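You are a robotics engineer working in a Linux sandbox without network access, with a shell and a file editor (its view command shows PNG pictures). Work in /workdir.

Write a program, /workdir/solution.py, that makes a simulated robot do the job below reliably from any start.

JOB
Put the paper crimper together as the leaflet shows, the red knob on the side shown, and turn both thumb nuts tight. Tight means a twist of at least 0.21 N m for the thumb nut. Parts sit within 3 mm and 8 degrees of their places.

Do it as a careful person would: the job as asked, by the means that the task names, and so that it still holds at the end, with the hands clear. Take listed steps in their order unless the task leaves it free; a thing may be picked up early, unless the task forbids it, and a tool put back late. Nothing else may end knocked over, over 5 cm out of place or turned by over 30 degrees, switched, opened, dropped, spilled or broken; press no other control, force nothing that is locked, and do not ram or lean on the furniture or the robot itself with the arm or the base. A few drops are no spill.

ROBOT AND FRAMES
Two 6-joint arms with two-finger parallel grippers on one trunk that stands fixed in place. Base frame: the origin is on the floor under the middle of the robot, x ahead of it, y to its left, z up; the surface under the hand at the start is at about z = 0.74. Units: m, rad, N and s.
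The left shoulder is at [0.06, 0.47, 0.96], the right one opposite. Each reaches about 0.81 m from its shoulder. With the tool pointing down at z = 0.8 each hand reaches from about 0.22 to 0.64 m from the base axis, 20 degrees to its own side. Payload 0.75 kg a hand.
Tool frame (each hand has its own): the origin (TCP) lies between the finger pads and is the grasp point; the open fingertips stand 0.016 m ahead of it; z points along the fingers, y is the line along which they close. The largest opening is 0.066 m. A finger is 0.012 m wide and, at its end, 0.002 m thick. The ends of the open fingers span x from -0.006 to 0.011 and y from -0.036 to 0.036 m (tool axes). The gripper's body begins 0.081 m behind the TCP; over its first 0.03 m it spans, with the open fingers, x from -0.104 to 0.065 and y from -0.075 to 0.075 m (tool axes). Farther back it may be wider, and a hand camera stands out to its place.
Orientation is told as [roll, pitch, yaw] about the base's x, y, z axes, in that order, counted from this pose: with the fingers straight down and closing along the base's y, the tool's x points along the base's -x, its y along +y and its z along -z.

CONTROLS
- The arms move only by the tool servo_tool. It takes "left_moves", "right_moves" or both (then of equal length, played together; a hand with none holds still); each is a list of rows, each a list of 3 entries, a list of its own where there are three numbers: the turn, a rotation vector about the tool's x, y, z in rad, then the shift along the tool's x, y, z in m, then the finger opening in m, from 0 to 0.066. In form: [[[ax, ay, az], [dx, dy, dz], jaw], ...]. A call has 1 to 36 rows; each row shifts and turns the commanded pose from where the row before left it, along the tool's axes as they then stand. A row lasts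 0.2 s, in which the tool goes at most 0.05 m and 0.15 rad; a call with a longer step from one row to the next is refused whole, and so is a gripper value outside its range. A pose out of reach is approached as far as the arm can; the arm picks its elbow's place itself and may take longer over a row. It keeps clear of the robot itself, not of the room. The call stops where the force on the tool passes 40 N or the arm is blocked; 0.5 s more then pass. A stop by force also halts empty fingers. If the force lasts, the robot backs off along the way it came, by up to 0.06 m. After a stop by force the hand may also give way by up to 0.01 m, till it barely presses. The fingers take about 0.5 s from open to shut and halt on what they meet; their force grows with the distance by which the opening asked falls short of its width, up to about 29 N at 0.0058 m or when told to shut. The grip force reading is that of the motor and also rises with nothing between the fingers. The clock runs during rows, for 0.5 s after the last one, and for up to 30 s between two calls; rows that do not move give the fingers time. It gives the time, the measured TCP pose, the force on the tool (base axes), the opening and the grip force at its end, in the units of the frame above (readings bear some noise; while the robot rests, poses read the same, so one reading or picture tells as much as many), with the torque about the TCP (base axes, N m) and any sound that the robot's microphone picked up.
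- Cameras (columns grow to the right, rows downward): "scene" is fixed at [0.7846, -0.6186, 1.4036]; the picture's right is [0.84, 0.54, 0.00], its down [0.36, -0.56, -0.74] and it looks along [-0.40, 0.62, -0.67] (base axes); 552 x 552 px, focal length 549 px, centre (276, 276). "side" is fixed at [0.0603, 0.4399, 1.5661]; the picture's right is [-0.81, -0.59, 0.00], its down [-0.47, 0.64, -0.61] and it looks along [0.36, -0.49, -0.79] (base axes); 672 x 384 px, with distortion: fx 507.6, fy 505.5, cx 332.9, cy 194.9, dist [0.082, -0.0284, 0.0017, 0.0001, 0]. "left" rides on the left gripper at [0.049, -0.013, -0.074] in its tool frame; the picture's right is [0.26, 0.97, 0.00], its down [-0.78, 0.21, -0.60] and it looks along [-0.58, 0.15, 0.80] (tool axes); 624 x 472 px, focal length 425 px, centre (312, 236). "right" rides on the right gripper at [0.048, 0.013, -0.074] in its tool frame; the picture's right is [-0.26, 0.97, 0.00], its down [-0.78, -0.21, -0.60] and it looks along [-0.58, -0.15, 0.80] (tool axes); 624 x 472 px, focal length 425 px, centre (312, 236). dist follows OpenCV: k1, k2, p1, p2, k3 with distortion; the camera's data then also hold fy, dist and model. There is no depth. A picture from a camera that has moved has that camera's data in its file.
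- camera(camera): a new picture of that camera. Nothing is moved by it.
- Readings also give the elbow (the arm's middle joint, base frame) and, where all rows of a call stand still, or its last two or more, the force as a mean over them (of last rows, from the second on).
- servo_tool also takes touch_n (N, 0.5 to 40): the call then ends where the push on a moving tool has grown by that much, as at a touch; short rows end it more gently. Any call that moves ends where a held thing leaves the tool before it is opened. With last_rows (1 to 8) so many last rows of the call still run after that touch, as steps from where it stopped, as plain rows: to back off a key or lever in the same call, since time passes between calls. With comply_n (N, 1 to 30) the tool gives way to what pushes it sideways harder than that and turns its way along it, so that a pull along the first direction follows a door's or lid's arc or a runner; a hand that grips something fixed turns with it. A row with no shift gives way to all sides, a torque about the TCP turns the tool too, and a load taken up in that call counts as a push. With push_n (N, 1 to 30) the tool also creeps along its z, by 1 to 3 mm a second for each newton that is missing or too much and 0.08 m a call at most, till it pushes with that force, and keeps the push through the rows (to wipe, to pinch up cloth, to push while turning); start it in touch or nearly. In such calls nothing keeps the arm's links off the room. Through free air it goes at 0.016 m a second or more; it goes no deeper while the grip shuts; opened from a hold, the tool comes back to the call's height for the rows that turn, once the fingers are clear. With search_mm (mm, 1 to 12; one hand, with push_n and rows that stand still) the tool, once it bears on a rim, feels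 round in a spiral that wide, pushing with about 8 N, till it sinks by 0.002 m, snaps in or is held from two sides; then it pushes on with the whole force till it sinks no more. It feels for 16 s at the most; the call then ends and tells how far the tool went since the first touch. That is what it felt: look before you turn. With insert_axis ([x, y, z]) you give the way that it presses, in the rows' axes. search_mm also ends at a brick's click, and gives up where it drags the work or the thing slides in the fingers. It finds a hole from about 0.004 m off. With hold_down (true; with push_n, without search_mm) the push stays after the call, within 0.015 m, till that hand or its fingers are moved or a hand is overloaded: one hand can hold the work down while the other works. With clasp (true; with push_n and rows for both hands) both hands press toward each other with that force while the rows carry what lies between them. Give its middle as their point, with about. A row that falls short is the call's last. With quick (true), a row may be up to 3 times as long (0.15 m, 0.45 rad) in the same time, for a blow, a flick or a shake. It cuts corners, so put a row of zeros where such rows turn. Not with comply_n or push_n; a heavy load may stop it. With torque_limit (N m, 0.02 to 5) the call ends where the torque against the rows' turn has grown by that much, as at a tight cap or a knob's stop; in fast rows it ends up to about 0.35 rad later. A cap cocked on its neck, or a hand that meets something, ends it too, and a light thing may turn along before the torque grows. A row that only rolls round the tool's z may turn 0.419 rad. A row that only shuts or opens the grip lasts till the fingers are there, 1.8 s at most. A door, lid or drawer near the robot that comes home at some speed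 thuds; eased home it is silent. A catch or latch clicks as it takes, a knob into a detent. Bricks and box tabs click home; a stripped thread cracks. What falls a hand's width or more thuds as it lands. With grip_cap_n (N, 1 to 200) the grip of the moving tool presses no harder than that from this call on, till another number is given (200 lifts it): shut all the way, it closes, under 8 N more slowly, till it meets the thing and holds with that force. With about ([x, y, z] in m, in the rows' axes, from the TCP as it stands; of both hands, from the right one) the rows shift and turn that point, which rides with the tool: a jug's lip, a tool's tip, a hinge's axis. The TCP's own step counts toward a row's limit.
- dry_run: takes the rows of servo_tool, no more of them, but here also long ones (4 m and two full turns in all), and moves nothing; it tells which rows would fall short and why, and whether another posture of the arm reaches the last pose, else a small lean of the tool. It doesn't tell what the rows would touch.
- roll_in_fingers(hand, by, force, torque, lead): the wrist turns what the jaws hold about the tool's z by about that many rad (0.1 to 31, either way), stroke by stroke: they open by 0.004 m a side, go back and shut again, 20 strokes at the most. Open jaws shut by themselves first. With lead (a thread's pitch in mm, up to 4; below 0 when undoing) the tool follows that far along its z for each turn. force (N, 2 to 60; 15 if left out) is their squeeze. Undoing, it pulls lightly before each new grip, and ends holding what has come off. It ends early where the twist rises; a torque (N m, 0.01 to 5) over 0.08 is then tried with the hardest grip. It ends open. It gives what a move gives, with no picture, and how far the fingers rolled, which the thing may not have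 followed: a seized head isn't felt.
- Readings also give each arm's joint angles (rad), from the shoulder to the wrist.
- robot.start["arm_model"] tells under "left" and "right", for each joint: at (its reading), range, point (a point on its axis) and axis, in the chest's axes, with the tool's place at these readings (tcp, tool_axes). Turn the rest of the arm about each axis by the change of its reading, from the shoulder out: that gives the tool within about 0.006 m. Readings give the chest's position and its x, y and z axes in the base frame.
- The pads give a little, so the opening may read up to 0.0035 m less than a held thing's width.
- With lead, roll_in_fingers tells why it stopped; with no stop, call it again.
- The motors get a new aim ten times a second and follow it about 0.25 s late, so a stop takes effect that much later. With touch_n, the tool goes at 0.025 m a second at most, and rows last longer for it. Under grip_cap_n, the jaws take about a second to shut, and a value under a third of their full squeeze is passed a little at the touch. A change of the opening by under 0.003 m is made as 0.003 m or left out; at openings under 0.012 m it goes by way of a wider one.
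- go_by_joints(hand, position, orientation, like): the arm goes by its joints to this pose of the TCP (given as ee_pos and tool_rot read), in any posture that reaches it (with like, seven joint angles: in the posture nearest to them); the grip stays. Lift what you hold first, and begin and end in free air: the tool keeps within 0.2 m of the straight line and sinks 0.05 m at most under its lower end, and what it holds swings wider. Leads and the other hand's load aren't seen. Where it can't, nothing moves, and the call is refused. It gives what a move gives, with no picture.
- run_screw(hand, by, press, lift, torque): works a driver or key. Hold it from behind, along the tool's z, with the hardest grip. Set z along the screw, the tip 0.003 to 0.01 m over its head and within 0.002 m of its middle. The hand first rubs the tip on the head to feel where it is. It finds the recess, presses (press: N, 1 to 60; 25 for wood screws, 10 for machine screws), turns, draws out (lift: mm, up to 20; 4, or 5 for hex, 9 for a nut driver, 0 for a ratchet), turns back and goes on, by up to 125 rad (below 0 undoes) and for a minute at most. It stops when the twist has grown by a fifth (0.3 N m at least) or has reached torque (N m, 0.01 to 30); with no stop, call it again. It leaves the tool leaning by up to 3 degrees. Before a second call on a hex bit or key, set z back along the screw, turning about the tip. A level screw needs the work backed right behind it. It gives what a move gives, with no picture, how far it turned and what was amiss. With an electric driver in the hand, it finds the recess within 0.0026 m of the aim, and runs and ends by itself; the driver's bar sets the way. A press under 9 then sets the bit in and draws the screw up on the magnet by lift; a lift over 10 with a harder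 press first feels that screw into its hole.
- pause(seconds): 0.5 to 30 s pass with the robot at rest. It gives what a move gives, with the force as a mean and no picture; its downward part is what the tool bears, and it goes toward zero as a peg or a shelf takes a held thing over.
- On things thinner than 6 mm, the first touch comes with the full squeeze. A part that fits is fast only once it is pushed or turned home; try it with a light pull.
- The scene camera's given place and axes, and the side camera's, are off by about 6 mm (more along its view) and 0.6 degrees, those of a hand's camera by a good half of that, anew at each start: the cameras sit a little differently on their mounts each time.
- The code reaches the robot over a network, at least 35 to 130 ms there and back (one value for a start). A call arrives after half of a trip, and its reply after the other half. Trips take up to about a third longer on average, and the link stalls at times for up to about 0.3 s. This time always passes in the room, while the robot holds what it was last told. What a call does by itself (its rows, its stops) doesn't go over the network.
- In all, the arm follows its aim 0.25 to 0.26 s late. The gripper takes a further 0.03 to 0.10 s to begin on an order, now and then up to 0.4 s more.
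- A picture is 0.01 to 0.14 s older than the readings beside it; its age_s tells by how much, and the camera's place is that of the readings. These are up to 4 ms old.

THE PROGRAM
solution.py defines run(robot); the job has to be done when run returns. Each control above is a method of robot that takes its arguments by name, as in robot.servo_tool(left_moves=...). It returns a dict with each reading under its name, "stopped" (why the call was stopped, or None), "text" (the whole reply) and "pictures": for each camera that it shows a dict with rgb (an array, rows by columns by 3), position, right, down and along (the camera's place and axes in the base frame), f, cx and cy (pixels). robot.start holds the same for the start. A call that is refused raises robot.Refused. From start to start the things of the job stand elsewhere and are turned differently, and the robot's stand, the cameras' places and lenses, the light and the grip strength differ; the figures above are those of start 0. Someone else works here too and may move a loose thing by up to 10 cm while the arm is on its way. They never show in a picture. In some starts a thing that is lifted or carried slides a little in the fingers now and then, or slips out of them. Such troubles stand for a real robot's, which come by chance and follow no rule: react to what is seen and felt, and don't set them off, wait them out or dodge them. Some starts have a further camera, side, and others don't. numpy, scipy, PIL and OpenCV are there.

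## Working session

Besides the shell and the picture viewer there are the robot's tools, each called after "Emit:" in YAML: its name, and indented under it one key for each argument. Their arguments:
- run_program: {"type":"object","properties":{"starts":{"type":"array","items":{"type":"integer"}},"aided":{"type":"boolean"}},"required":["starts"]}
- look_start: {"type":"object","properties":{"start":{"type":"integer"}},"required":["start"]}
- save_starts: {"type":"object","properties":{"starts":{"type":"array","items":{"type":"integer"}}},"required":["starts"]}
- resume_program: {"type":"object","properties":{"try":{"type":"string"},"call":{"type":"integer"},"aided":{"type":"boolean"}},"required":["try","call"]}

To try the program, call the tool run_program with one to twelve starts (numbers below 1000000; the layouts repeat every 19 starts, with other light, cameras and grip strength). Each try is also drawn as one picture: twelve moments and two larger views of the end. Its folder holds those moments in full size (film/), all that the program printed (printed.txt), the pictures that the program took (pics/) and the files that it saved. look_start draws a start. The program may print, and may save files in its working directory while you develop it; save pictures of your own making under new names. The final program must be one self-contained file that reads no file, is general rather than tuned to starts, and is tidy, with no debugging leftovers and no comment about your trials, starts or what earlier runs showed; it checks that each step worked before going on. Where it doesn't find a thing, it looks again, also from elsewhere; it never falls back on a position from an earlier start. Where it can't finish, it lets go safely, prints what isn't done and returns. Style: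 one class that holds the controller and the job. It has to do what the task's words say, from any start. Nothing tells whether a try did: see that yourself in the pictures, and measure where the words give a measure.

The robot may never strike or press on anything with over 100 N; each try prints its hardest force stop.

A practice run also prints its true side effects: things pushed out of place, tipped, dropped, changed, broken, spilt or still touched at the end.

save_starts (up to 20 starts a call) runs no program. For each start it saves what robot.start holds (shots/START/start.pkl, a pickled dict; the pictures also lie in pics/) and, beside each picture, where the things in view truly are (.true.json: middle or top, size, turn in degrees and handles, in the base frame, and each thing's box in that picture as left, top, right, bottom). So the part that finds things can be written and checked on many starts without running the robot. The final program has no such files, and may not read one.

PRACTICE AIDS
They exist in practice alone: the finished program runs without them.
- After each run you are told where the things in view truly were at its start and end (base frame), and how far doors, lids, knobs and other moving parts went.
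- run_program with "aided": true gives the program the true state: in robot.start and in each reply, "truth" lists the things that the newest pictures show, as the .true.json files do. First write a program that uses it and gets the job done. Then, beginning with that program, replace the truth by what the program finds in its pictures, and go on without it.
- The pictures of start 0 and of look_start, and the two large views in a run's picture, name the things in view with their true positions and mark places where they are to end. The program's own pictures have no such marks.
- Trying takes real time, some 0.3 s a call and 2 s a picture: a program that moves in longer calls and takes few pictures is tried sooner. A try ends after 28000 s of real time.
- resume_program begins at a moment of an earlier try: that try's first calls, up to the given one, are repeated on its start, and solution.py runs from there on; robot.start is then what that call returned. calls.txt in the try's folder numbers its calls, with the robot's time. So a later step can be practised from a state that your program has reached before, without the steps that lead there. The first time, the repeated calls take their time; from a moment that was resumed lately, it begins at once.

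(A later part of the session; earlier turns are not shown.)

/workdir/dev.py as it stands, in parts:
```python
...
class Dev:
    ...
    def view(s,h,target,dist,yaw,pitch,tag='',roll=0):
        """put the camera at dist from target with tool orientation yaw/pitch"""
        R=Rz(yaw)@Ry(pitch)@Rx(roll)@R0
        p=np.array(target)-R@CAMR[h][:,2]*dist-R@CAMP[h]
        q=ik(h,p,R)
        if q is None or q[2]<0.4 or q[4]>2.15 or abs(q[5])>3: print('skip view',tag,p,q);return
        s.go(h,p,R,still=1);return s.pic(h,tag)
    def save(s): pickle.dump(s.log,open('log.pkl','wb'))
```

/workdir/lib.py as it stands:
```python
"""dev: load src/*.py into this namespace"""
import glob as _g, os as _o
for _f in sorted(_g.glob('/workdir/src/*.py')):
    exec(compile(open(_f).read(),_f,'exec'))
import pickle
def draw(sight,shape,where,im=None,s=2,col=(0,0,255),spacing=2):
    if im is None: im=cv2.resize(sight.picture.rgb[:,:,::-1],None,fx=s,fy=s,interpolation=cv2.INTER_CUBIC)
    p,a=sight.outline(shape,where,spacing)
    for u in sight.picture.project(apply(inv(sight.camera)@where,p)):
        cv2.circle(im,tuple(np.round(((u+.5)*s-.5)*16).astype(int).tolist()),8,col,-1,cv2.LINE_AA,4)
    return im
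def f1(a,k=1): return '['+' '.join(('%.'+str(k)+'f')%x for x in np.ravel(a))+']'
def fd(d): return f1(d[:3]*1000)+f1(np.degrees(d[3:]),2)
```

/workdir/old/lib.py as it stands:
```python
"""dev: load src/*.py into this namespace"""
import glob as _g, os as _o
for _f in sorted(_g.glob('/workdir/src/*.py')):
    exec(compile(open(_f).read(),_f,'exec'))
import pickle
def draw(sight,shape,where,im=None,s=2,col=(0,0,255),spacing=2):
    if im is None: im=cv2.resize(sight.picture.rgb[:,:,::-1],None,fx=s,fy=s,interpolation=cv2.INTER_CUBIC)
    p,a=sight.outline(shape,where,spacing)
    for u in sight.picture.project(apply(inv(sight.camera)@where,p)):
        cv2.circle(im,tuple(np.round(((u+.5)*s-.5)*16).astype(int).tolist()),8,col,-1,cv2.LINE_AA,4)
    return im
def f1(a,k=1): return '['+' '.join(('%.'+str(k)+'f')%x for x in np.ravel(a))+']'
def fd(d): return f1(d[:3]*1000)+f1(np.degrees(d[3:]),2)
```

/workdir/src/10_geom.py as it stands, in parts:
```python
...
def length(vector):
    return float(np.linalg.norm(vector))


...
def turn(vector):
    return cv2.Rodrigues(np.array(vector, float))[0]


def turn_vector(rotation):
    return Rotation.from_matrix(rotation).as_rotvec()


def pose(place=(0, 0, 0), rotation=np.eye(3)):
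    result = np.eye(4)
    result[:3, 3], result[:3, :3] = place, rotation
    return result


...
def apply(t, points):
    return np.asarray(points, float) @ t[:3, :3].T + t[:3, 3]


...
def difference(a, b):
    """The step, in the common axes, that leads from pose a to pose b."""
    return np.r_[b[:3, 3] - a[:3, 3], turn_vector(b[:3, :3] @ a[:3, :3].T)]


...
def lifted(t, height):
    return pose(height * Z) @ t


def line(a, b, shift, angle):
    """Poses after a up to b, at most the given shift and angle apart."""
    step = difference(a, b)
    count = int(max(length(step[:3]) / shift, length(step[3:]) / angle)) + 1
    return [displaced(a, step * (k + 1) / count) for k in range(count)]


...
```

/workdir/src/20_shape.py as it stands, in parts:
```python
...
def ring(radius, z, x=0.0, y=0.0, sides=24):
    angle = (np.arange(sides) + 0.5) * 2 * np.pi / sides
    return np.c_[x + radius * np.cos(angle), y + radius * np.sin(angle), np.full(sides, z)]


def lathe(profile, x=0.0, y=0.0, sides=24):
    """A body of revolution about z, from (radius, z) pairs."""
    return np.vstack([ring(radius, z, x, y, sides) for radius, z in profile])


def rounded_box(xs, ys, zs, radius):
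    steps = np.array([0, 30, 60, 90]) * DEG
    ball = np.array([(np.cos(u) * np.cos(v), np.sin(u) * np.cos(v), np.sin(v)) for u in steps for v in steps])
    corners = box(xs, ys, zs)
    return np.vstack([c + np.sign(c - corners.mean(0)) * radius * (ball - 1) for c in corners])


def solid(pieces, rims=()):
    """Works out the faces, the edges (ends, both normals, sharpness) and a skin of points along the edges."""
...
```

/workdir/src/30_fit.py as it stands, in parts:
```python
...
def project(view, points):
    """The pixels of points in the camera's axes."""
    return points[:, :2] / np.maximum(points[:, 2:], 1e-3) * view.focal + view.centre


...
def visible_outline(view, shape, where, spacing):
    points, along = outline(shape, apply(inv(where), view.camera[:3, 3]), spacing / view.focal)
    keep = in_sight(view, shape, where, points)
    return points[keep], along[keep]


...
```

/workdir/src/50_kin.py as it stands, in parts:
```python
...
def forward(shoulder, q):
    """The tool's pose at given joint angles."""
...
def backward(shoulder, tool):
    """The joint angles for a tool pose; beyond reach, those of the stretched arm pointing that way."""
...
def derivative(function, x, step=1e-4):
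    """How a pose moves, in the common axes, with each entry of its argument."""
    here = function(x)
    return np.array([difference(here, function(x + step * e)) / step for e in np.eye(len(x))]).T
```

Emit:
run_program:
  starts: [19,3]

```text
start 19: the program ran to its end; ended at 149 s after 150 calls; force stops 0; side effects: none; picture: runs/011_start19/film.png
truly, at the start (base frame, m): roller with red knob middle [0.469, -0.3, 0.777], turned -90.0 degrees; plain roller middle [0.554, -0.285, 0.777], turned -90.0 degrees; brass spacer block middle [0.328, -0.103, 0.758], turned -23.0 degrees; nylon pressure block middle [0.289, 0.073, 0.757], turned 144.0 degrees; brass spacer block middle [0.49, -0.126, 0.758], turned -10.0 degrees; nylon pressure block middle [0.32, -0.025, 0.757], turned -65.0 degrees; crimper bridge middle [0.55, 0.235, 0.761], turned -90.0 degrees; feed plate middle [0.455, 0.285, 0.762], turned -90.0 degrees; thumb nut middle [0.346, 0.287, 0.756], turned -79.0 degrees; thumb nut middle [0.312, -0.375, 0.756], turned 123.0 degrees; crimper frame middle [0.468, -0.025, 0.808], turned -90.0 degrees; crimper project board middle [0.45, -0.025, 0.759], turned -90.0 degrees; crimper leaflet middle [0.766, -0.025, 0.873], turned -98.0 degrees
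truly, at the end (base frame, m): roller with red knob middle [0.469, -0.3, 0.777], turned -90.0 degrees; plain roller middle [0.554, -0.285, 0.777], turned -90.0 degrees; brass spacer block middle [0.328, -0.103, 0.758], turned -23.0 degrees; nylon pressure block middle [0.289, 0.073, 0.757], turned 144.0 degrees; brass spacer block middle [0.49, -0.126, 0.758], turned -10.0 degrees; nylon pressure block middle [0.32, -0.025, 0.757], turned -65.0 degrees; crimper bridge middle [0.55, 0.235, 0.761], turned -90.0 degrees; feed plate middle [0.455, 0.285, 0.762], turned -90.0 degrees; thumb nut middle [0.346, 0.287, 0.756], turned -79.0 degrees; thumb nut middle [0.312, -0.375, 0.756], turned 123.0 degrees; crimper frame middle [0.468, -0.025, 0.808], turned -90.0 degrees; crimper project board middle [0.45, -0.025, 0.759], turned -90.0 degrees; crimper leaflet middle [0.766, -0.025, 0.873], turned -98.0 degrees

start 3: the program ran to its end; ended at 151 s after 150 calls; force stops 0; side effects: none; picture: runs/011_start3/film.png
truly, at the start (base frame, m): roller with red knob middle [0.469, -0.2, 0.777], turned -90.0 degrees; plain roller middle [0.554, -0.185, 0.777], turned -90.0 degrees; brass spacer block middle [0.291, 0.18, 0.758], turned -27.0 degrees; nylon pressure block middle [0.321, 0.231, 0.757], turned -64.0 degrees; brass spacer block middle [0.305, -0.019, 0.758], turned 119.0 degrees; nylon pressure block middle [0.287, 0.092, 0.757], turned -24.0 degrees; crimper bridge middle [0.55, 0.335, 0.761], turned -90.0 degrees; feed plate middle [0.455, 0.385, 0.762], turned -90.0 degrees; thumb nut middle [0.343, 0.441, 0.756], turned -95.0 degrees; thumb nut middle [0.324, -0.31, 0.756], turned -17.0 degrees; crimper frame middle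 [0.467, 0.075, 0.808], turned -90.0 degrees; crimper project board middle [0.45, 0.075, 0.759], turned -90.0 degrees
truly, at the end (base frame, m): roller with red knob middle [0.469, -0.2, 0.777], turned -90.0 degrees; plain roller middle [0.554, -0.185, 0.777], turned -90.0 degrees; brass spacer block middle [0.291, 0.18, 0.758], turned -27.0 degrees; nylon pressure block middle [0.321, 0.231, 0.757], turned -64.0 degrees; brass spacer block middle [0.305, -0.019, 0.758], turned 119.0 degrees; nylon pressure block middle [0.287, 0.092, 0.757], turned -24.0 degrees; crimper bridge middle [0.55, 0.335, 0.761], turned -90.0 degrees; feed plate middle [0.455, 0.385, 0.762], turned -90.0 degrees; thumb nut middle [0.343, 0.441, 0.756], turned -95.0 degrees; thumb nut middle [0.324, -0.31, 0.756], turned -17.0 degrees; crimper frame middle [0.467, 0.075, 0.808], turned -90.0 degrees; crimper project board middle [0.45, 0.075, 0.759], turned -90.0 degrees; crimper leaflet middle [0.802, 0.149, 0.873], turned -76.0 degrees
```

```bash
cd /workdir && cat > /tmp/a.py <<'E'
import numpy as np,cv2
im=np.full((1000,1800,3),255,np.uint8)
for r,col in(('011_start19',(255,0,0)),('011_start3',(0,0,255))):
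    D=np.load('runs/%s/steps.npy'%r);u=(D[:,1:7]-D[0,1:7])*1e3;q=(D[:,7:]-D[0,1:7])*1e3
    for j in range(6):
        y0=j*165+10;lo,hi=min(u[:,j].min(),q[:,j].min()),max(u[:,j].max(),q[:,j].max())
        n=100;lo,hi=min(u[:n,j].min(),q[:n,j].min()),max(u[:n,j].max(),q[:n,j].max())
        if r=='011_start19': globals()['s%d'%j]=(lo,hi)
        lo,hi=globals()['s%d'%j]
        for a,c in((u,(0,150,0)),(q,col)):
            P=np.c_[np.arange(n)*17.5+30,y0+150-(a[:n,j]-lo)/(hi-lo)*150].astype(np.int32);cv2.polylines(im,[P],False,c,1,cv2.LINE_AA)
            for p in P: cv2.circle(im,tuple(p.tolist()),2,c,-1)
        cv2.putText(im,'%d: %.0f'%(j,hi-lo),(0,y0+20),0,.5,(0,0,0))
cv2.imwrite('v/a.png',im)
E
./py /tmp/a.py
```

```text
(no output)
```

View /workdir/v/a.png

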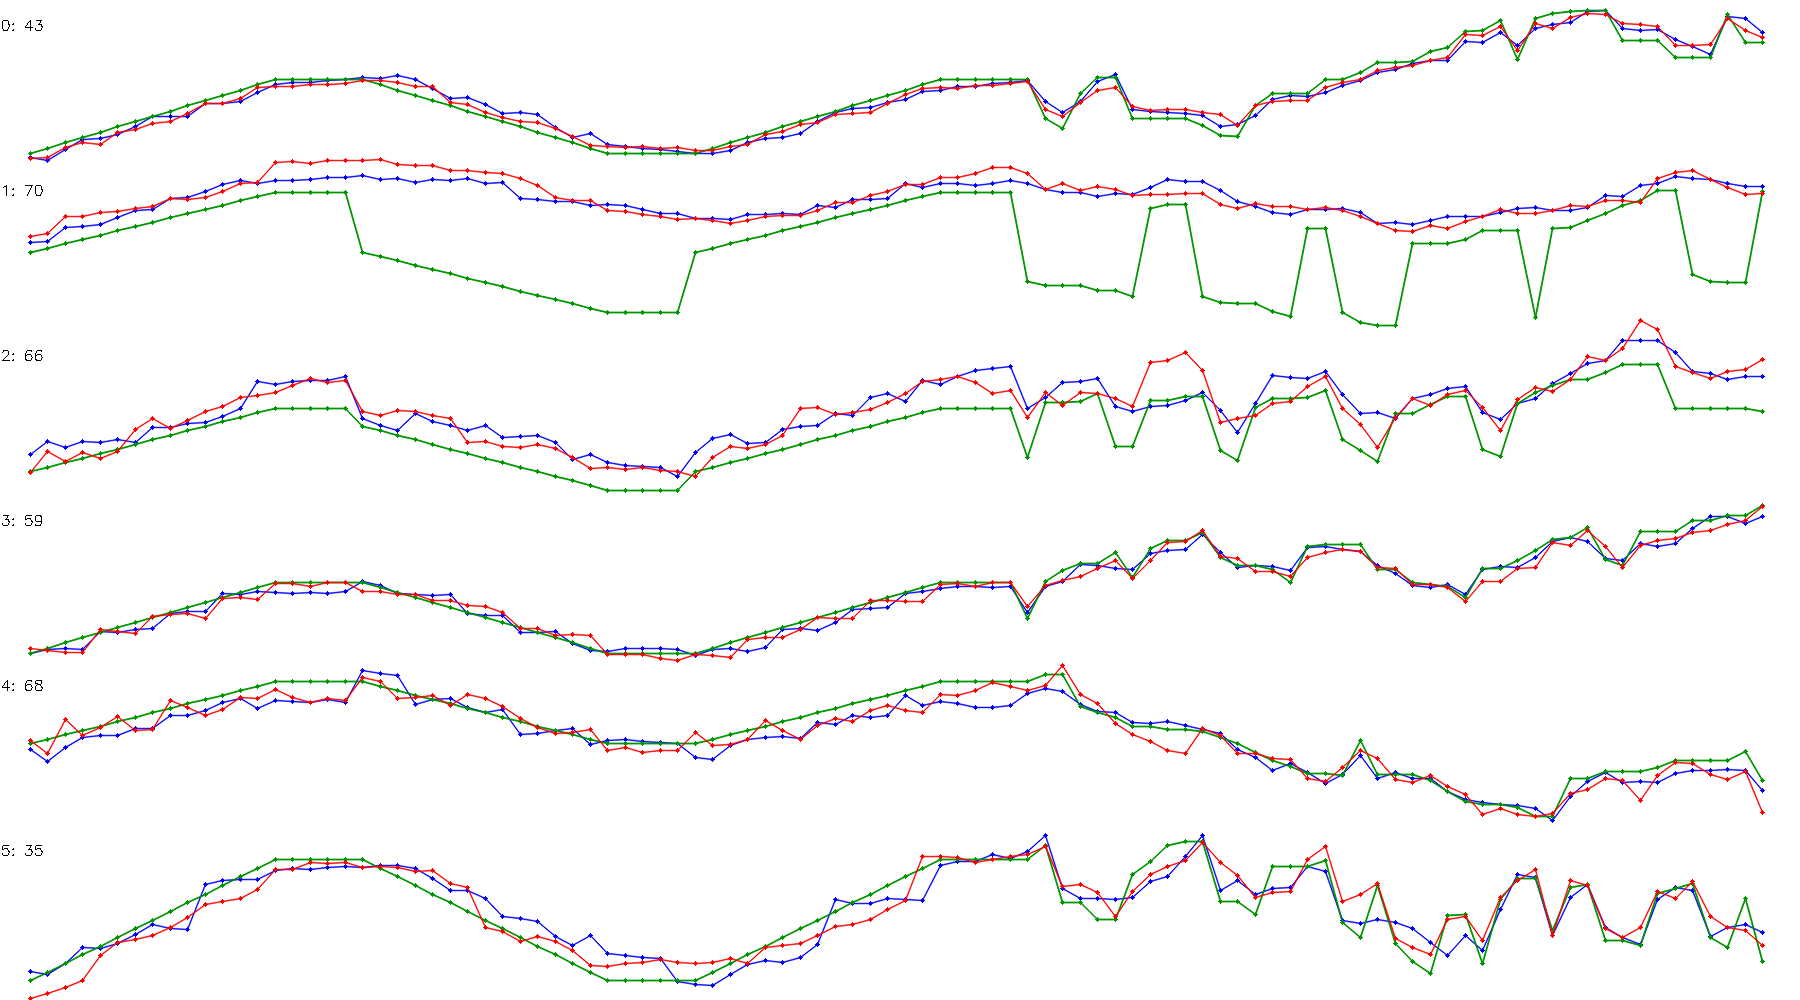

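```bash
cd /workdir && cat > /tmp/a.py <<'E'
from lib import *
np.set_printoptions(precision=1,suppress=True,linewidth=200)
sh=np.array([.06,-.47,.96])
for r in('011_start19',):
    D=np.load('runs/%s/steps.npy'%r)
    for k in list(range(1,39))+list(range(48,57)):
        a,b=[forward(sh,D[i,7:]) for i in(k-1,k)];c,d=[forward(sh,D[i,1:7]) for i in(k-1,k)]
        print(k,'%.1f'%(D[k,0]-D[k-1,0]),'cmd',f1(difference(c,d)[:3]*1e3),'got',f1(difference(a,b)[:3]*1e3),f1(difference(a,b)[3:]*1e3,0),'dq',f1((D[k,7:]-D[k-1,7:])*1e3))
E
./py /tmp/a.py
```

```text
1 0.8 cmd [-1.6 0.1 -1.7] got [-0.2 -0.3 -2.1] [0 2 0] dq [-0.6 0.6 5.9 1.4 -5.1 -0.8]
2 0.9 cmd [-1.6 0.1 -1.7] got [-1.9 0.4 -2.7] [-7 7 0] dq [2.9 6.5 -2.8 0.4 6.1 2.6]
3 0.8 cmd [-1.6 0.1 -1.6] got [-2.2 -0.1 -1.0] [-6 5 -1] dq [2.9 0.4 2.8 -0.2 4.5 3.7]
4 0.8 cmd [-1.6 0.1 -1.6] got [-1.2 1.0 -0.3] [4 6 -0] dq [0.2 0.9 -0.6 7.1 0.9 -0.3]
5 0.8 cmd [-1.6 0.1 -1.6] got [-0.9 0.0 -2.2] [-4 3 0] dq [1.4 3.3 1.5 -0.4 0.2 1.2]
6 0.9 cmd [-1.6 0.1 -1.6] got [-1.4 0.6 -1.3] [-3 4 0] dq [2.3 3.2 -1.4 1.0 3.1 2.0]
7 0.8 cmd [-1.6 0.1 -1.6] got [-2.2 -0.1 -2.1] [-5 5 0] dq [2.7 0.5 6.5 0.5 0.0 2.3]
8 0.9 cmd [-1.6 0.1 -1.6] got [-2.0 -0.3 -2.7] [-4 12 0] dq [0.1 5.1 0.2 6.1 5.8 -0.9]
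9 0.8 cmd [-1.6 0.1 -1.6] got [-0.4 -0.2 -0.7] [-1 2 0] dq [-0.0 0.5 1.6 0.8 0.0 -0.2]
10 0.8 cmd [-1.6 0.1 -1.6] got [-2.0 0.8 -1.6] [-5 3 -7] dq [3.8 2.9 0.3 -0.1 2.3 10.5]
11 0.8 cmd [-1.6 0.1 -1.6] got [-2.0 -0.2 -2.2] [-2 11 -2] dq [-0.1 2.9 2.6 7.0 3.3 0.9]
12 0.8 cmd [-1.6 0.1 -1.6] got [-1.2 -0.9 -2.0] [-6 5 1] dq [0.6 1.9 3.7 -0.3 2.2 0.1]
13 0.9 cmd [-1.6 0.0 -1.6] got [-2.5 -0.3 -2.8] [-4 5 2] dq [2.7 -1.1 12.0 1.1 -4.6 -0.0]
14 0.8 cmd [-1.6 0.0 -1.6] got [-1.2 0.4 -0.2] [-3 2 0] dq [2.3 1.2 -1.3 -0.3 3.6 2.1]
15 1.1 cmd [0.0 0.0 0.0] got [-0.3 -0.0 -0.3] [-1 0 0] dq [0.6 -0.0 1.1 -0.6 -0.4 0.6]
16 1.7 cmd [0.0 0.0 0.0] got [-0.1 0.0 -0.5] [0 1 -0] dq [-0.1 0.7 0.4 0.7 -0.4 -0.3]
17 2.6 cmd [0.0 0.0 0.0] got [-0.4 -0.1 -0.5] [-2 1 0] dq [0.6 0.9 0.2 -0.5 1.0 0.5]
18 4.6 cmd [0.0 0.0 0.0] got [-0.4 0.1 -0.5] [0 1 -0] dq [0.4 0.1 1.6 0.8 -1.0 0.2]
19 0.9 cmd [2.6 2.9 17.2] got [0.3 1.8 4.9] [5 1 0] dq [0.4 0.9 -18.5 4.0 14.5 -0.3]
20 0.9 cmd [1.6 -0.1 1.6] got [1.2 0.6 2.0] [4 -6 -0] dq [-0.2 -2.2 -3.1 -1.8 -1.6 0.4]
21 0.8 cmd [1.6 -0.1 1.6] got [0.6 0.4 0.2] [-0 -4 1] dq [0.8 0.7 -2.3 -3.0 -1.1 0.2]
22 0.8 cmd [1.6 -0.1 1.6] got [1.1 0.2 -1.4] [5 -5 -0] dq [-1.1 -1.8 7.5 -0.5 -12.7 -0.8]
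23 1.0 cmd [1.5 -0.1 1.6] got [1.2 -0.7 0.2] [-0 0 -0] dq [-2.4 1.4 -3.2 -0.3 1.9 -2.4]
24 0.8 cmd [1.5 -0.1 1.6] got [1.4 -0.7 0.9] [2 -1 -0] dq [-2.9 -0.7 -2.0 0.3 0.5 -2.8]
25 0.8 cmd [1.5 -0.1 1.6] got [1.8 0.0 0.1] [-1 -9 1] dq [0.3 0.7 -2.2 -7.4 -3.8 0.1]
26 0.8 cmd [1.5 -0.1 1.6] got [1.0 -0.8 0.4] [1 -2 -0] dq [-2.0 -2.0 2.2 -1.0 -2.3 -1.8]
27 0.9 cmd [1.5 -0.1 1.7] got [1.6 -0.2 1.3] [3 -2 2] dq [-2.5 0.3 -5.2 0.1 1.4 -4.2]
28 0.8 cmd [1.5 -0.1 1.7] got [2.7 1.2 3.6] [9 -17 1] dq [0.3 -7.2 0.3 -6.5 -11.2 -0.4]
29 0.8 cmd [1.5 -0.2 1.7] got [0.2 -0.3 0.2] [0 -0 -0] dq [-0.6 -0.6 0.4 -0.1 0.2 -0.6]
30 0.8 cmd [1.5 -0.2 1.7] got [1.7 -1.0 1.3] [2 -1 -0] dq [-3.7 -0.8 -2.9 0.3 1.6 -3.6]
31 0.8 cmd [1.5 -0.2 1.7] got [2.9 -0.5 2.2] [2 -8 -0] dq [-2.8 -0.1 -7.5 -4.7 0.8 -2.2]
32 0.8 cmd [1.5 -0.2 1.7] got [0.8 0.7 0.3] [3 -7 -1] dq [0.9 -2.0 2.4 -2.9 -7.4 2.3]
33 0.8 cmd [1.5 -0.2 1.7] got [1.6 -0.9 0.9] [1 -1 1] dq [-3.1 0.3 -3.7 -0.3 1.9 -4.1]
34 1.2 cmd [0.0 0.0 0.0] got [0.2 0.2 0.6] [2 -0 -0] dq [-0.5 -0.4 -1.3 1.3 0.3 -0.6]
35 1.6 cmd [0.0 0.0 0.0] got [0.4 0.1 1.0] [2 -2 -0] dq [-0.4 -1.7 -0.2 -0.1 -0.9 -0.3]
36 2.6 cmd [0.0 0.0 0.0] got [0.4 0.1 1.1] [2 -2 -0] dq [-0.4 -1.8 -0.5 -0.1 -0.6 -0.3]
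37 4.6 cmd [0.0 0.0 0.0] got [0.9 0.4 1.3] [3 -3 5] dq [-0.5 -0.4 -3.8 -0.4 -0.0 -5.4]
38 0.8 cmd [-2.1 -2.3 -17.8] got [-0.1 -1.3 -2.0] [-3 0 0] dq [-0.7 -2.0 10.5 -2.1 -6.3 -0.6]
48 0.9 cmd [-1.6 0.1 -1.6] got [-1.4 -1.0 -2.3] [-5 5 0] dq [0.5 0.2 7.8 0.4 -1.0 0.0]
49 0.9 cmd [-1.6 0.1 -1.6] got [-1.0 0.1 -0.6] [-2 2 0] dq [1.4 0.2 1.8 0.3 0.8 1.2]
50 0.8 cmd [-1.6 0.1 -1.6] got [-2.3 -0.1 -2.7] [-6 13 1] dq [0.9 7.2 -3.4 5.6 9.3 -0.2]
51 0.8 cmd [-1.6 0.0 -1.6] got [-1.7 0.1 -1.4] [-1 2 2] dq [2.2 -2.2 9.1 0.8 -4.8 -0.2]
52 0.8 cmd [-1.6 0.0 -1.6] got [-0.4 0.1 -0.7] [-2 2 -8] dq [0.2 2.2 -1.6 1.2 2.0 8.0]
53 1.1 cmd [0.0 0.0 0.0] got [-1.0 0.1 -0.7] [-1 2 0] dq [1.2 -0.4 3.3 1.0 -0.8 0.9]
54 1.7 cmd [0.0 0.0 0.0] got [-0.2 -0.1 -0.4] [0 -0 -0] dq [0.1 -0.7 2.7 0.0 -2.0 0.1]
55 2.6 cmd [0.0 0.0 0.0] got [-0.5 0.0 -0.8] [-2 1 -1] dq [0.8 1.1 0.8 -0.4 0.2 1.7]
56 4.6 cmd [0.0 0.0 0.0] got [-0.4 -0.3 -0.8] [-2 2 1] dq [0.2 1.1 0.9 0.0 0.8 -1.0]
```

```bash
cd /workdir
cat > src/40_parts.py <<'E'
# The crimper's frame has its origin on the mat under the rollers' axis, x away from the robot and y along
# the rollers. Every other part has its origin in its middle and lies, when in place, along those axes.

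def frame_solid():
    pieces = [rounded_box((-80, 45), (-75, 75), (0, 14.2), 4.2)]
    for side in (1, -1):
        ys = side * 52, side * 64
        pieces.append(box((-6.35, 6.35), ys, (14.2, 34)))
        for half in (1, -1):
            cheek = half * 6.35, half * 26
            pieces += [box(cheek, ys, (14.2, 34)),
                       np.vstack([box(cheek, ys, (34, 91)), box((half * 8.35, half * 26), ys, (94,))])]
        pieces += [lathe([(2.9, 94), (2.9, 114.5), (0.8, 117)], -17 * side, 58 * side, 16),
                   lathe([(7, 14.2), (7, 41.1)], -54, 30 * side),
                   lathe([(2.85, 41.1), (2.85, 49.3), (1.5, 51.1)], -54, 30 * side, 16)]
    return solid(pieces)


def plate_solid(x, y, z, hole_x, hole_y):
    rims = [(ring(3.6, face * z, side * hole_x, side * hole_y), face * Z) for side in (1, -1) for face in (1, -1)]
    return solid([box((-x, x), (-y, y), (-z, z))], rims)


def roller_solid(knob):
    profiles = [[(15.15, -45), (15.15, 45)], [(8, 45), (8, 51)], [(8, -45), (8, -51)], [(6, 51), (6, 72)],
                [(6, -51), (6, -86 if knob else -72)]]
    if knob:
        profiles.append([(19.6, -86), (21, -87.4), (21, -100.6), (19.6, -102)])
    return solid([lathe(profile)[:, [0, 2, 1]] for profile in profiles])


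def block_solid(z):
    flanges = [box((-10.9, 10.9), (6.55 * side, 10.45 * side), (3.1 - z, z - 3.1)) for side in (1, -1)]
    return solid([box((-6, 6), (-6.55, 6.55), (-z, z))] + flanges)


def nut_solid():
    return solid([lathe([(14.1, -3.7), (14.1, 7.5)], sides=12), lathe([(7, -7.5), (7, -3.7)], sides=12)],
                 [(ring(3.2, 7.5 * face), face * Z) for face in (1, -1)])


def finger_pieces(side):
    waist = box((-19, 18.4), (4.8, 23.9), (-34,))
    pieces = [np.vstack([box((-1.5, 8.5), (0, 1.55), (16,)), waist]),
              np.vstack([waist, box((-28, 29), (6, 26), (-48, -58)), box((-20, 20), (7, 26), (-72,))])]
    return [piece * [1, side, 1] for piece in pieces]


FRAME = frame_solid()
FINGERS = {side: solid(finger_pieces(side)) for side in (1, -1)}
PALM = solid([box((-24, 24), (-75, 75), (-98, -72)), box((20, 65), (-24, 24), (-90, -68)),
              box((-114, -35), (-27, 27), (-135, -94)), box((-38, 25), (-30, 30), (-220, -85))])
MAT = solid([box((-170, 170), (-410, 410), (-9, 0))])
MAT_TOP, TABLE_TOP = 0.749, 0.74
E
cat > src/60_arm.py <<'E'
class CrimperAssembly:
    """Controls both arms and does the job."""

    # The soft joints rest this far from their aim: a sag, less a band of friction against their way.
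    SAG = np.array([0, 23, 6, 0, 0, 0]) * 1e-3
    FRICTION = np.array([3, 18, 5, 2, 3, 3]) * 1e-3

    def __init__(self, robot):
        self.robot = robot
        self.errors = np.zeros(21)  # joint offsets and shoulder shift of each arm; the frame's x, y and yaw
        self.arms = {side: Record(name=name, side=side, shoulder=np.array([0.06, 0.47 * side, 0.96]),
                                  share=slice(first, first + 9), way=np.zeros(6), jaw=0.066, mount=None, held=None)
                     for name, side, first in (("left", 1, 0), ("right", -1, 9))}
        self.read(robot.start)

    # Moving the arms

    def read(self, reply):
        for arm in self.arms.values():
            rotation = Rotation.from_euler("xyz", reply[f"{arm.name}_tool_rot"]).as_matrix() @ DOWN
            arm.q = backward(arm.shoulder, pose(reply[f"{arm.name}_ee_pos"], rotation))
            arm.opening = reply[f"{arm.name}_opening"]
        return reply

    def tool(self, arm, q=None, errors=None):
        """The tool's true pose, now or at other joint readings."""
        errors = (self.errors if errors is None else errors)[arm.share]
        return forward(arm.shoulder + errors[6:], (arm.q if q is None else q) + errors[:6])

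    def joints(self, arm, tool):
        """The joint readings at which the tool truly has a pose."""
        errors = self.errors[arm.share]
        return backward(arm.shoulder + errors[6:], tool) - errors[:6]

    def jump(self, arm, tool):
        """Goes to a pose by the robot's own planner, which also settles where the arm is told to be."""
        angles = Rotation.from_matrix(tool[:3, :3] @ DOWN).as_euler("xyz")
        self.read(self.robot.go_by_joints(hand=arm.name, position=tool[:3, 3].tolist(), orientation=angles.tolist()))
        arm.aim, arm.way = backward(arm.shoulder, tool), np.zeros(6)

    def drive(self, arm, aims, rest=0, **options):
        """Plays a list of joint aims and says whether the arm went through with them."""
        rows, at = [], forward(arm.shoulder, arm.aim)
        for aim in aims:
            for after in line(at, forward(arm.shoulder, aim), 0.048, 0.145):
                step, at = inv(at) @ after, after
                rows.append([turn_vector(step[:3, :3]).tolist(), step[:3, 3].tolist(), arm.jaw])
            arm.aim = aim
        rows += [[[0, 0, 0], [0, 0, 0], arm.jaw]] * rest
        for first in range(0, len(rows), 36):
            reply = self.read(self.robot.servo_tool(**{f"{arm.name}_moves": rows[first:first + 36]}, **options))
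            if reply["stopped"] or "out of reach" in reply["text"]:
                arm.aim, arm.way = arm.q - self.SAG, np.zeros(6)
                return False
        return True

    def follow(self, arm, course, **options):
        """Leads the joints through a list of readings, aiming past each joint's friction."""
        lag, last, aims = arm.q - arm.aim, arm.q, []
        for q in course:
            moved = np.abs(q - last) > 0.002
            way = np.where(moved, np.sign(q - last), arm.way)
            lag = np.where(way != arm.way, self.SAG - way * self.FRICTION, lag)
            arm.way, last = way, np.where(moved, q, last)
            aims.append(q - lag)
        return self.drive(arm, aims, **options)

    def glide(self, arm, goal, speed=0.06, **options):
        """Moves the tool along a straight line."""
        course = [self.joints(arm, tool) for tool in line(self.tool(arm), goal, 0.2 * speed, 0.08)]
        return self.follow(arm, course, **options)

    def nudge(self, arm, step):
        """Makes a small step; rather than reverse the shoulder through its wide friction, the wrist gives a little."""
        weights = np.r_[np.full(3, 1 / (0.3 * MM)), np.full(3, 1 / 0.006)]
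        slopes = weights[:, None] * derivative(lambda q: self.tool(arm, q), arm.q)
        change = np.linalg.solve(slopes.T @ slopes + np.eye(6) / 0.02**2, slopes.T @ (weights * step))
        if -0.012 < change[1] * arm.way[1] < 0:
            slopes[:, 1] = 0
            change = np.linalg.solve(slopes.T @ slopes + np.eye(6) / 0.02**2, slopes.T @ (weights * step))
        return self.follow(arm, [arm.q + change])

    def settle(self, arm, goal, within, tries=6):
        """Nudges the tool until it is within a distance of a pose sideways, and nearly so in height and turn."""
        for _ in range(tries):
            error = difference(self.tool(arm), goal)
            if length(error[:2]) < within and abs(error[2]) < within + 0.7 * MM and length(error[3:]) < 1.2 * DEG:
                return True
            self.nudge(arm, 0.8 * error)
        return False
E
cat > lib.py <<'E'
"""dev: load src/*.py into this namespace"""
import glob as _g, pickle, time, sys
exec(compile(''.join(open(_f).read() for _f in sorted(_g.glob('/workdir/src/*.py'))),'/workdir/built.py','exec'))
def draw(view,shape,where,im=None,s=1,col=(0,0,255),spacing=2.5):
    if im is None: im=cv2.resize(view.rgb[:,:,::-1],None,fx=s,fy=s,interpolation=cv2.INTER_CUBIC)
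    p,a=visible_outline(view,shape,where,spacing)
    for u in project(view,apply(inv(view.camera)@where,p)):
        cv2.circle(im,tuple(np.round(((u+.5)*s-.5)*16).astype(int).tolist()),8,col,-1,cv2.LINE_AA,4)
    return im
def f1(a,k=1): return '['+' '.join(('%.'+str(k)+'f')%x for x in np.ravel(a))+']'
def fd(d): return f1(d[:3]*1000)+f1(np.degrees(d[3:]),1)
def fp(T): return fd(np.r_[T[:3,3],turn_vector(T[:3,:3])])
E
cat > solution.py <<'E'
import sys; sys.path.insert(0,'/workdir')
from lib import *
def run(robot):
    c=CrimperAssembly(robot);rng=np.random.default_rng(1)
    for a in c.arms.values(): c.jump(a,pose([.3,.4*a.side,1.0],DOWN))
    out=[]
    for a in c.arms.values():
        for k in range(5):
            g=pose([rng.uniform(.38,.45),a.side*rng.uniform(.07,.14),.94],DOWN@turn(rng.uniform(-1,1)*Z))
            c.glide(a,lifted(g,.04),.15);c.glide(a,g);E=[difference(g,c.tool(a))]
            for i in range(5): c.nudge(a,-.8*E[-1]);E.append(difference(g,c.tool(a)))
            for i in range(6):
                g=lifted(g,-.002);e=difference(c.tool(a),g);c.nudge(a,e*[.6,.6,1,.6,.6,.6]);E.append(difference(g,c.tool(a)))
            g=lifted(g,-.03);c.glide(a,g,.03);E.append(difference(g,c.tool(a)))
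            out.append(E)
        c.glide(a,pose([.3,.4*a.side,1.0],DOWN),.15)
    np.save('E.npy',np.array(out))
E
./py -c "
import time;t=time.time()
from lib import *
print(time.time()-t,len(FRAME.edges),len(FRAME.skin),len(FRAME.planes))
q=np.array([.5,.3,1.2,.1,1.4,-.4]);print(backward(np.zeros(3),forward(np.zeros(3),q)))"
```

```text
0.6119520664215088 772 2776 366
[ 0.5  0.3  1.2  0.1  1.4 -0.4]
```

Emit:
run_program:
  starts: [19,3]

```text
start 19: the program ran to its end; ended at 154 s after 144 calls; force stops 0; side effects: none; picture: runs/012_start19/film.png
truly, at the start (base frame, m): roller with red knob middle [0.469, -0.3, 0.777], turned -90.0 degrees; plain roller middle [0.554, -0.285, 0.777], turned -90.0 degrees; brass spacer block middle [0.328, -0.103, 0.758], turned -23.0 degrees; nylon pressure block middle [0.289, 0.073, 0.757], turned 144.0 degrees; brass spacer block middle [0.49, -0.126, 0.758], turned -10.0 degrees; nylon pressure block middle [0.32, -0.025, 0.757], turned -65.0 degrees; crimper bridge middle [0.55, 0.235, 0.761], turned -90.0 degrees; feed plate middle [0.455, 0.285, 0.762], turned -90.0 degrees; thumb nut middle [0.346, 0.287, 0.756], turned -79.0 degrees; thumb nut middle [0.312, -0.375, 0.756], turned 123.0 degrees; crimper frame middle [0.468, -0.025, 0.808], turned -90.0 degrees; crimper project board middle [0.45, -0.025, 0.759], turned -90.0 degrees; crimper leaflet middle [0.766, -0.025, 0.873], turned -98.0 degrees
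truly, at the end (base frame, m): roller with red knob middle [0.469, -0.3, 0.777], turned -90.0 degrees; plain roller middle [0.554, -0.285, 0.777], turned -90.0 degrees; brass spacer block middle [0.328, -0.103, 0.758], turned -23.0 degrees; nylon pressure block middle [0.289, 0.073, 0.757], turned 144.0 degrees; brass spacer block middle [0.49, -0.126, 0.758], turned -10.0 degrees; nylon pressure block middle [0.32, -0.025, 0.757], turned -65.0 degrees; crimper bridge middle [0.55, 0.235, 0.761], turned -90.0 degrees; feed plate middle [0.455, 0.285, 0.762], turned -90.0 degrees; thumb nut middle [0.346, 0.287, 0.756], turned -79.0 degrees; thumb nut middle [0.312, -0.375, 0.756], turned 123.0 degrees

start 3: the program ran to its end; ended at 155 s after 144 calls; force stops 0; side effects: none; picture: runs/012_start3/film.png
truly, at the start (base frame, m): roller with red knob middle [0.469, -0.2, 0.777], turned -90.0 degrees; plain roller middle [0.554, -0.185, 0.777], turned -90.0 degrees; brass spacer block middle [0.291, 0.18, 0.758], turned -27.0 degrees; nylon pressure block middle [0.321, 0.231, 0.757], turned -64.0 degrees; brass spacer block middle [0.305, -0.019, 0.758], turned 119.0 degrees; nylon pressure block middle [0.287, 0.092, 0.757], turned -24.0 degrees; crimper bridge middle [0.55, 0.335, 0.761], turned -90.0 degrees; feed plate middle [0.455, 0.385, 0.762], turned -90.0 degrees; thumb nut middle [0.343, 0.441, 0.756], turned -95.0 degrees; thumb nut middle [0.324, -0.31, 0.756], turned -17.0 degrees; crimper frame middle [0.467, 0.075, 0.808], turned -90.0 degrees; crimper project board middle [0.45, 0.075, 0.759], turned -90.0 degrees
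truly, at the end (base frame, m): roller with red knob middle [0.469, -0.2, 0.777], turned -90.0 degrees; plain roller middle [0.554, -0.185, 0.777], turned -90.0 degrees; brass spacer block middle [0.291, 0.18, 0.758], turned -27.0 degrees; nylon pressure block middle [0.321, 0.231, 0.757], turned -64.0 degrees; brass spacer block middle [0.305, -0.019, 0.758], turned 119.0 degrees; nylon pressure block middle [0.287, 0.092, 0.757], turned -24.0 degrees; crimper bridge middle [0.55, 0.335, 0.761], turned -90.0 degrees; feed plate middle [0.455, 0.385, 0.762], turned -90.0 degrees; thumb nut middle [0.343, 0.441, 0.756], turned -95.0 degrees; thumb nut middle [0.324, -0.31, 0.756], turned -17.0 degrees; crimper frame middle [0.467, 0.075, 0.808], turned -90.0 degrees; crimper project board middle [0.45, 0.075, 0.759], turned -90.0 degrees
```

```bash
cd /workdir && cat > /tmp/a.py <<'E'
from lib import *
E=np.vstack([np.load(f) for f in sorted(__import__('glob').glob('runs/*/E.npy'))[-2:]])
for i in range(E.shape[1]): print(i,'rms',fd(np.sqrt((E[:,i]**2).mean(0))),'mean',fd(E[:,i].mean(0)),'max',fd(abs(E[:,i]).max(0)))
E
./py /tmp/a.py
```

```text
0 rms [0.6 0.9 2.3][0.2 0.2 0.2] mean [-0.1 0.1 0.1][0.0 0.0 -0.0] max [1.3 2.1 4.6][0.4 0.5 0.6]
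1 rms [0.7 0.8 2.2][0.3 0.3 0.2] mean [-0.3 0.1 -1.5][-0.1 0.1 -0.1] max [1.2 1.9 4.1][0.7 0.8 0.4]
2 rms [0.7 0.6 1.6][0.3 0.3 0.2] mean [-0.4 -0.1 -1.2][-0.1 0.2 -0.1] max [1.3 1.4 3.1][0.7 0.5 0.3]
3 rms [0.5 0.7 1.3][0.3 0.3 0.1] mean [-0.2 -0.2 -0.6][-0.2 0.2 0.0] max [1.3 1.6 3.3][0.7 0.5 0.3]
4 rms [0.5 0.7 0.8][0.4 0.3 0.1] mean [0.0 -0.0 -0.3][-0.2 0.2 0.0] max [1.3 1.6 1.5][0.8 0.7 0.2]
5 rms [0.5 0.5 0.7][0.3 0.3 0.1] mean [0.2 0.1 -0.2][-0.1 0.1 0.0] max [1.2 1.2 2.5][0.6 0.6 0.4]
6 rms [0.7 0.6 1.2][0.3 0.3 0.1] mean [0.4 -0.1 0.3][-0.1 0.1 0.0] max [1.6 1.1 2.5][0.6 0.7 0.2]
7 rms [0.5 0.5 1.7][0.3 0.3 0.1] mean [0.2 -0.3 -0.2][-0.2 0.1 -0.0] max [1.1 1.0 4.1][0.7 0.7 0.2]
8 rms [0.6 0.4 1.0][0.3 0.3 0.1] mean [0.0 -0.1 0.2][-0.1 0.1 0.0] max [1.2 0.8 2.1][0.6 0.7 0.3]
9 rms [0.7 0.6 1.0][0.3 0.3 0.1] mean [-0.1 0.1 0.5][-0.1 0.1 -0.0] max [1.5 1.3 1.8][0.6 0.6 0.2]
10 rms [0.6 0.6 1.2][0.3 0.3 0.1] mean [-0.1 -0.0 0.6][-0.1 0.0 0.0] max [1.2 1.5 2.6][0.5 0.7 0.3]
11 rms [0.6 0.6 0.6][0.3 0.3 0.1] mean [0.0 -0.0 -0.0][-0.1 0.0 -0.0] max [1.6 1.7 1.3][0.8 0.8 0.3]
12 rms [0.7 0.4 1.9][0.1 0.1 0.1] mean [0.2 0.0 0.6][0.0 -0.0 -0.0] max [1.4 0.8 4.2][0.4 0.3 0.2]
```

```bash
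cd /workdir && df -h . | tail -1 && du -sh runs && ls runs/010_start19 runs/010_start19/pics | head -14 && cat > rec.py <<'E'
"""dev: recording proxy"""
import pickle,cv2,numpy as np
def pack(r):
    r=dict(r)
    if r.get('pictures'): r['pictures']={k:dict(p,rgb=cv2.imencode('.png',np.ascontiguousarray(p['rgb']),[cv2.IMWRITE_PNG_COMPRESSION,1])[1]) for k,p in r['pictures'].items()}
    return r
def unpack(r):
    r=dict(r)
    if r.get('pictures'): r['pictures']={k:dict(p,rgb=cv2.imdecode(p['rgb'],1)) for k,p in r['pictures'].items()}
    return r
class Rec:
    def __init__(s,robot):
        s._r=robot;s.start=robot.start;s.Refused=robot.Refused;s._f=open('rec.pkl','wb');s.n=0;s.tag='';s.last=robot.start;s._put('start',{},robot.start)
    def _put(s,name,kw,r): pickle.dump((name,kw,pack(r),s.tag),s._f);s._f.flush()
    def __getattr__(s,name):
        f=getattr(s._r,name)
        def call(**kw):
            r=f(**kw);s.n+=1;s._put(name,kw,r)
            if 'time_s' in r: s.last=r
            return r
        return call
def load(path):
    out=[]
    with open(path,'rb') as f:
        while True:
            try: out.append(pickle.load(f))
            except Exception: return out
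E
cat > solution.py <<'E'
import sys; sys.path.insert(0,'/workdir')
from lib import *
from rec import Rec
def run(robot):
    r=Rec(robot);c=CrimperAssembly(r);T={}
    for a in c.arms.values(): c.jump(a,pose([.24,.42*a.side,1.0],DOWN))
    for a in c.arms.values():
        s=a.side;T=[]
        for x,y,z,yaw,pitch in((.24,.34,.98,0,0),(.24,.10,.98,0,0),(.36,.17,.95,-40,-8),(.42,.40,.97,-80,0),(.45,.24,.96,-100,8)):
            c.glide(a,pose([x,y*s,z],turn(yaw*s*DEG*Z)@turn(pitch*DEG*Y)@DOWN),.2);r.tag='survey';T+=r.camera(camera=a.name)['truth']
        seen=[]
        for t in T:
            p=np.array(t['centre'])
            if ('block' in t['name'] and t['tilt']>0 or 'knob' in t['name'] and p[2]<.775) and p[1]*s>0 and all(length(p-o)>.01 for o in seen):
                seen.append(p)
                for yaw in(0,-70):
                    R=turn(yaw*s*DEG*Z)@DOWN;g=pose(p+[0,0,.09]+R[:,0]*.015,R)
                    c.glide(a,g,.2);r.tag='close';r.camera(camera=a.name)
        c.glide(a,pose([.24,.42*a.side,1.0],DOWN),.2)
E
```

```text
/dev/vda        252G  2.7G   79G   4% /
601M	runs
runs/010_start19:
calls.txt
film
film.png
log.pkl
pics
printed.txt
solution.py

runs/010_start19/pics:
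000_left.json
000_left.png
000_right.json
000_right.png
```

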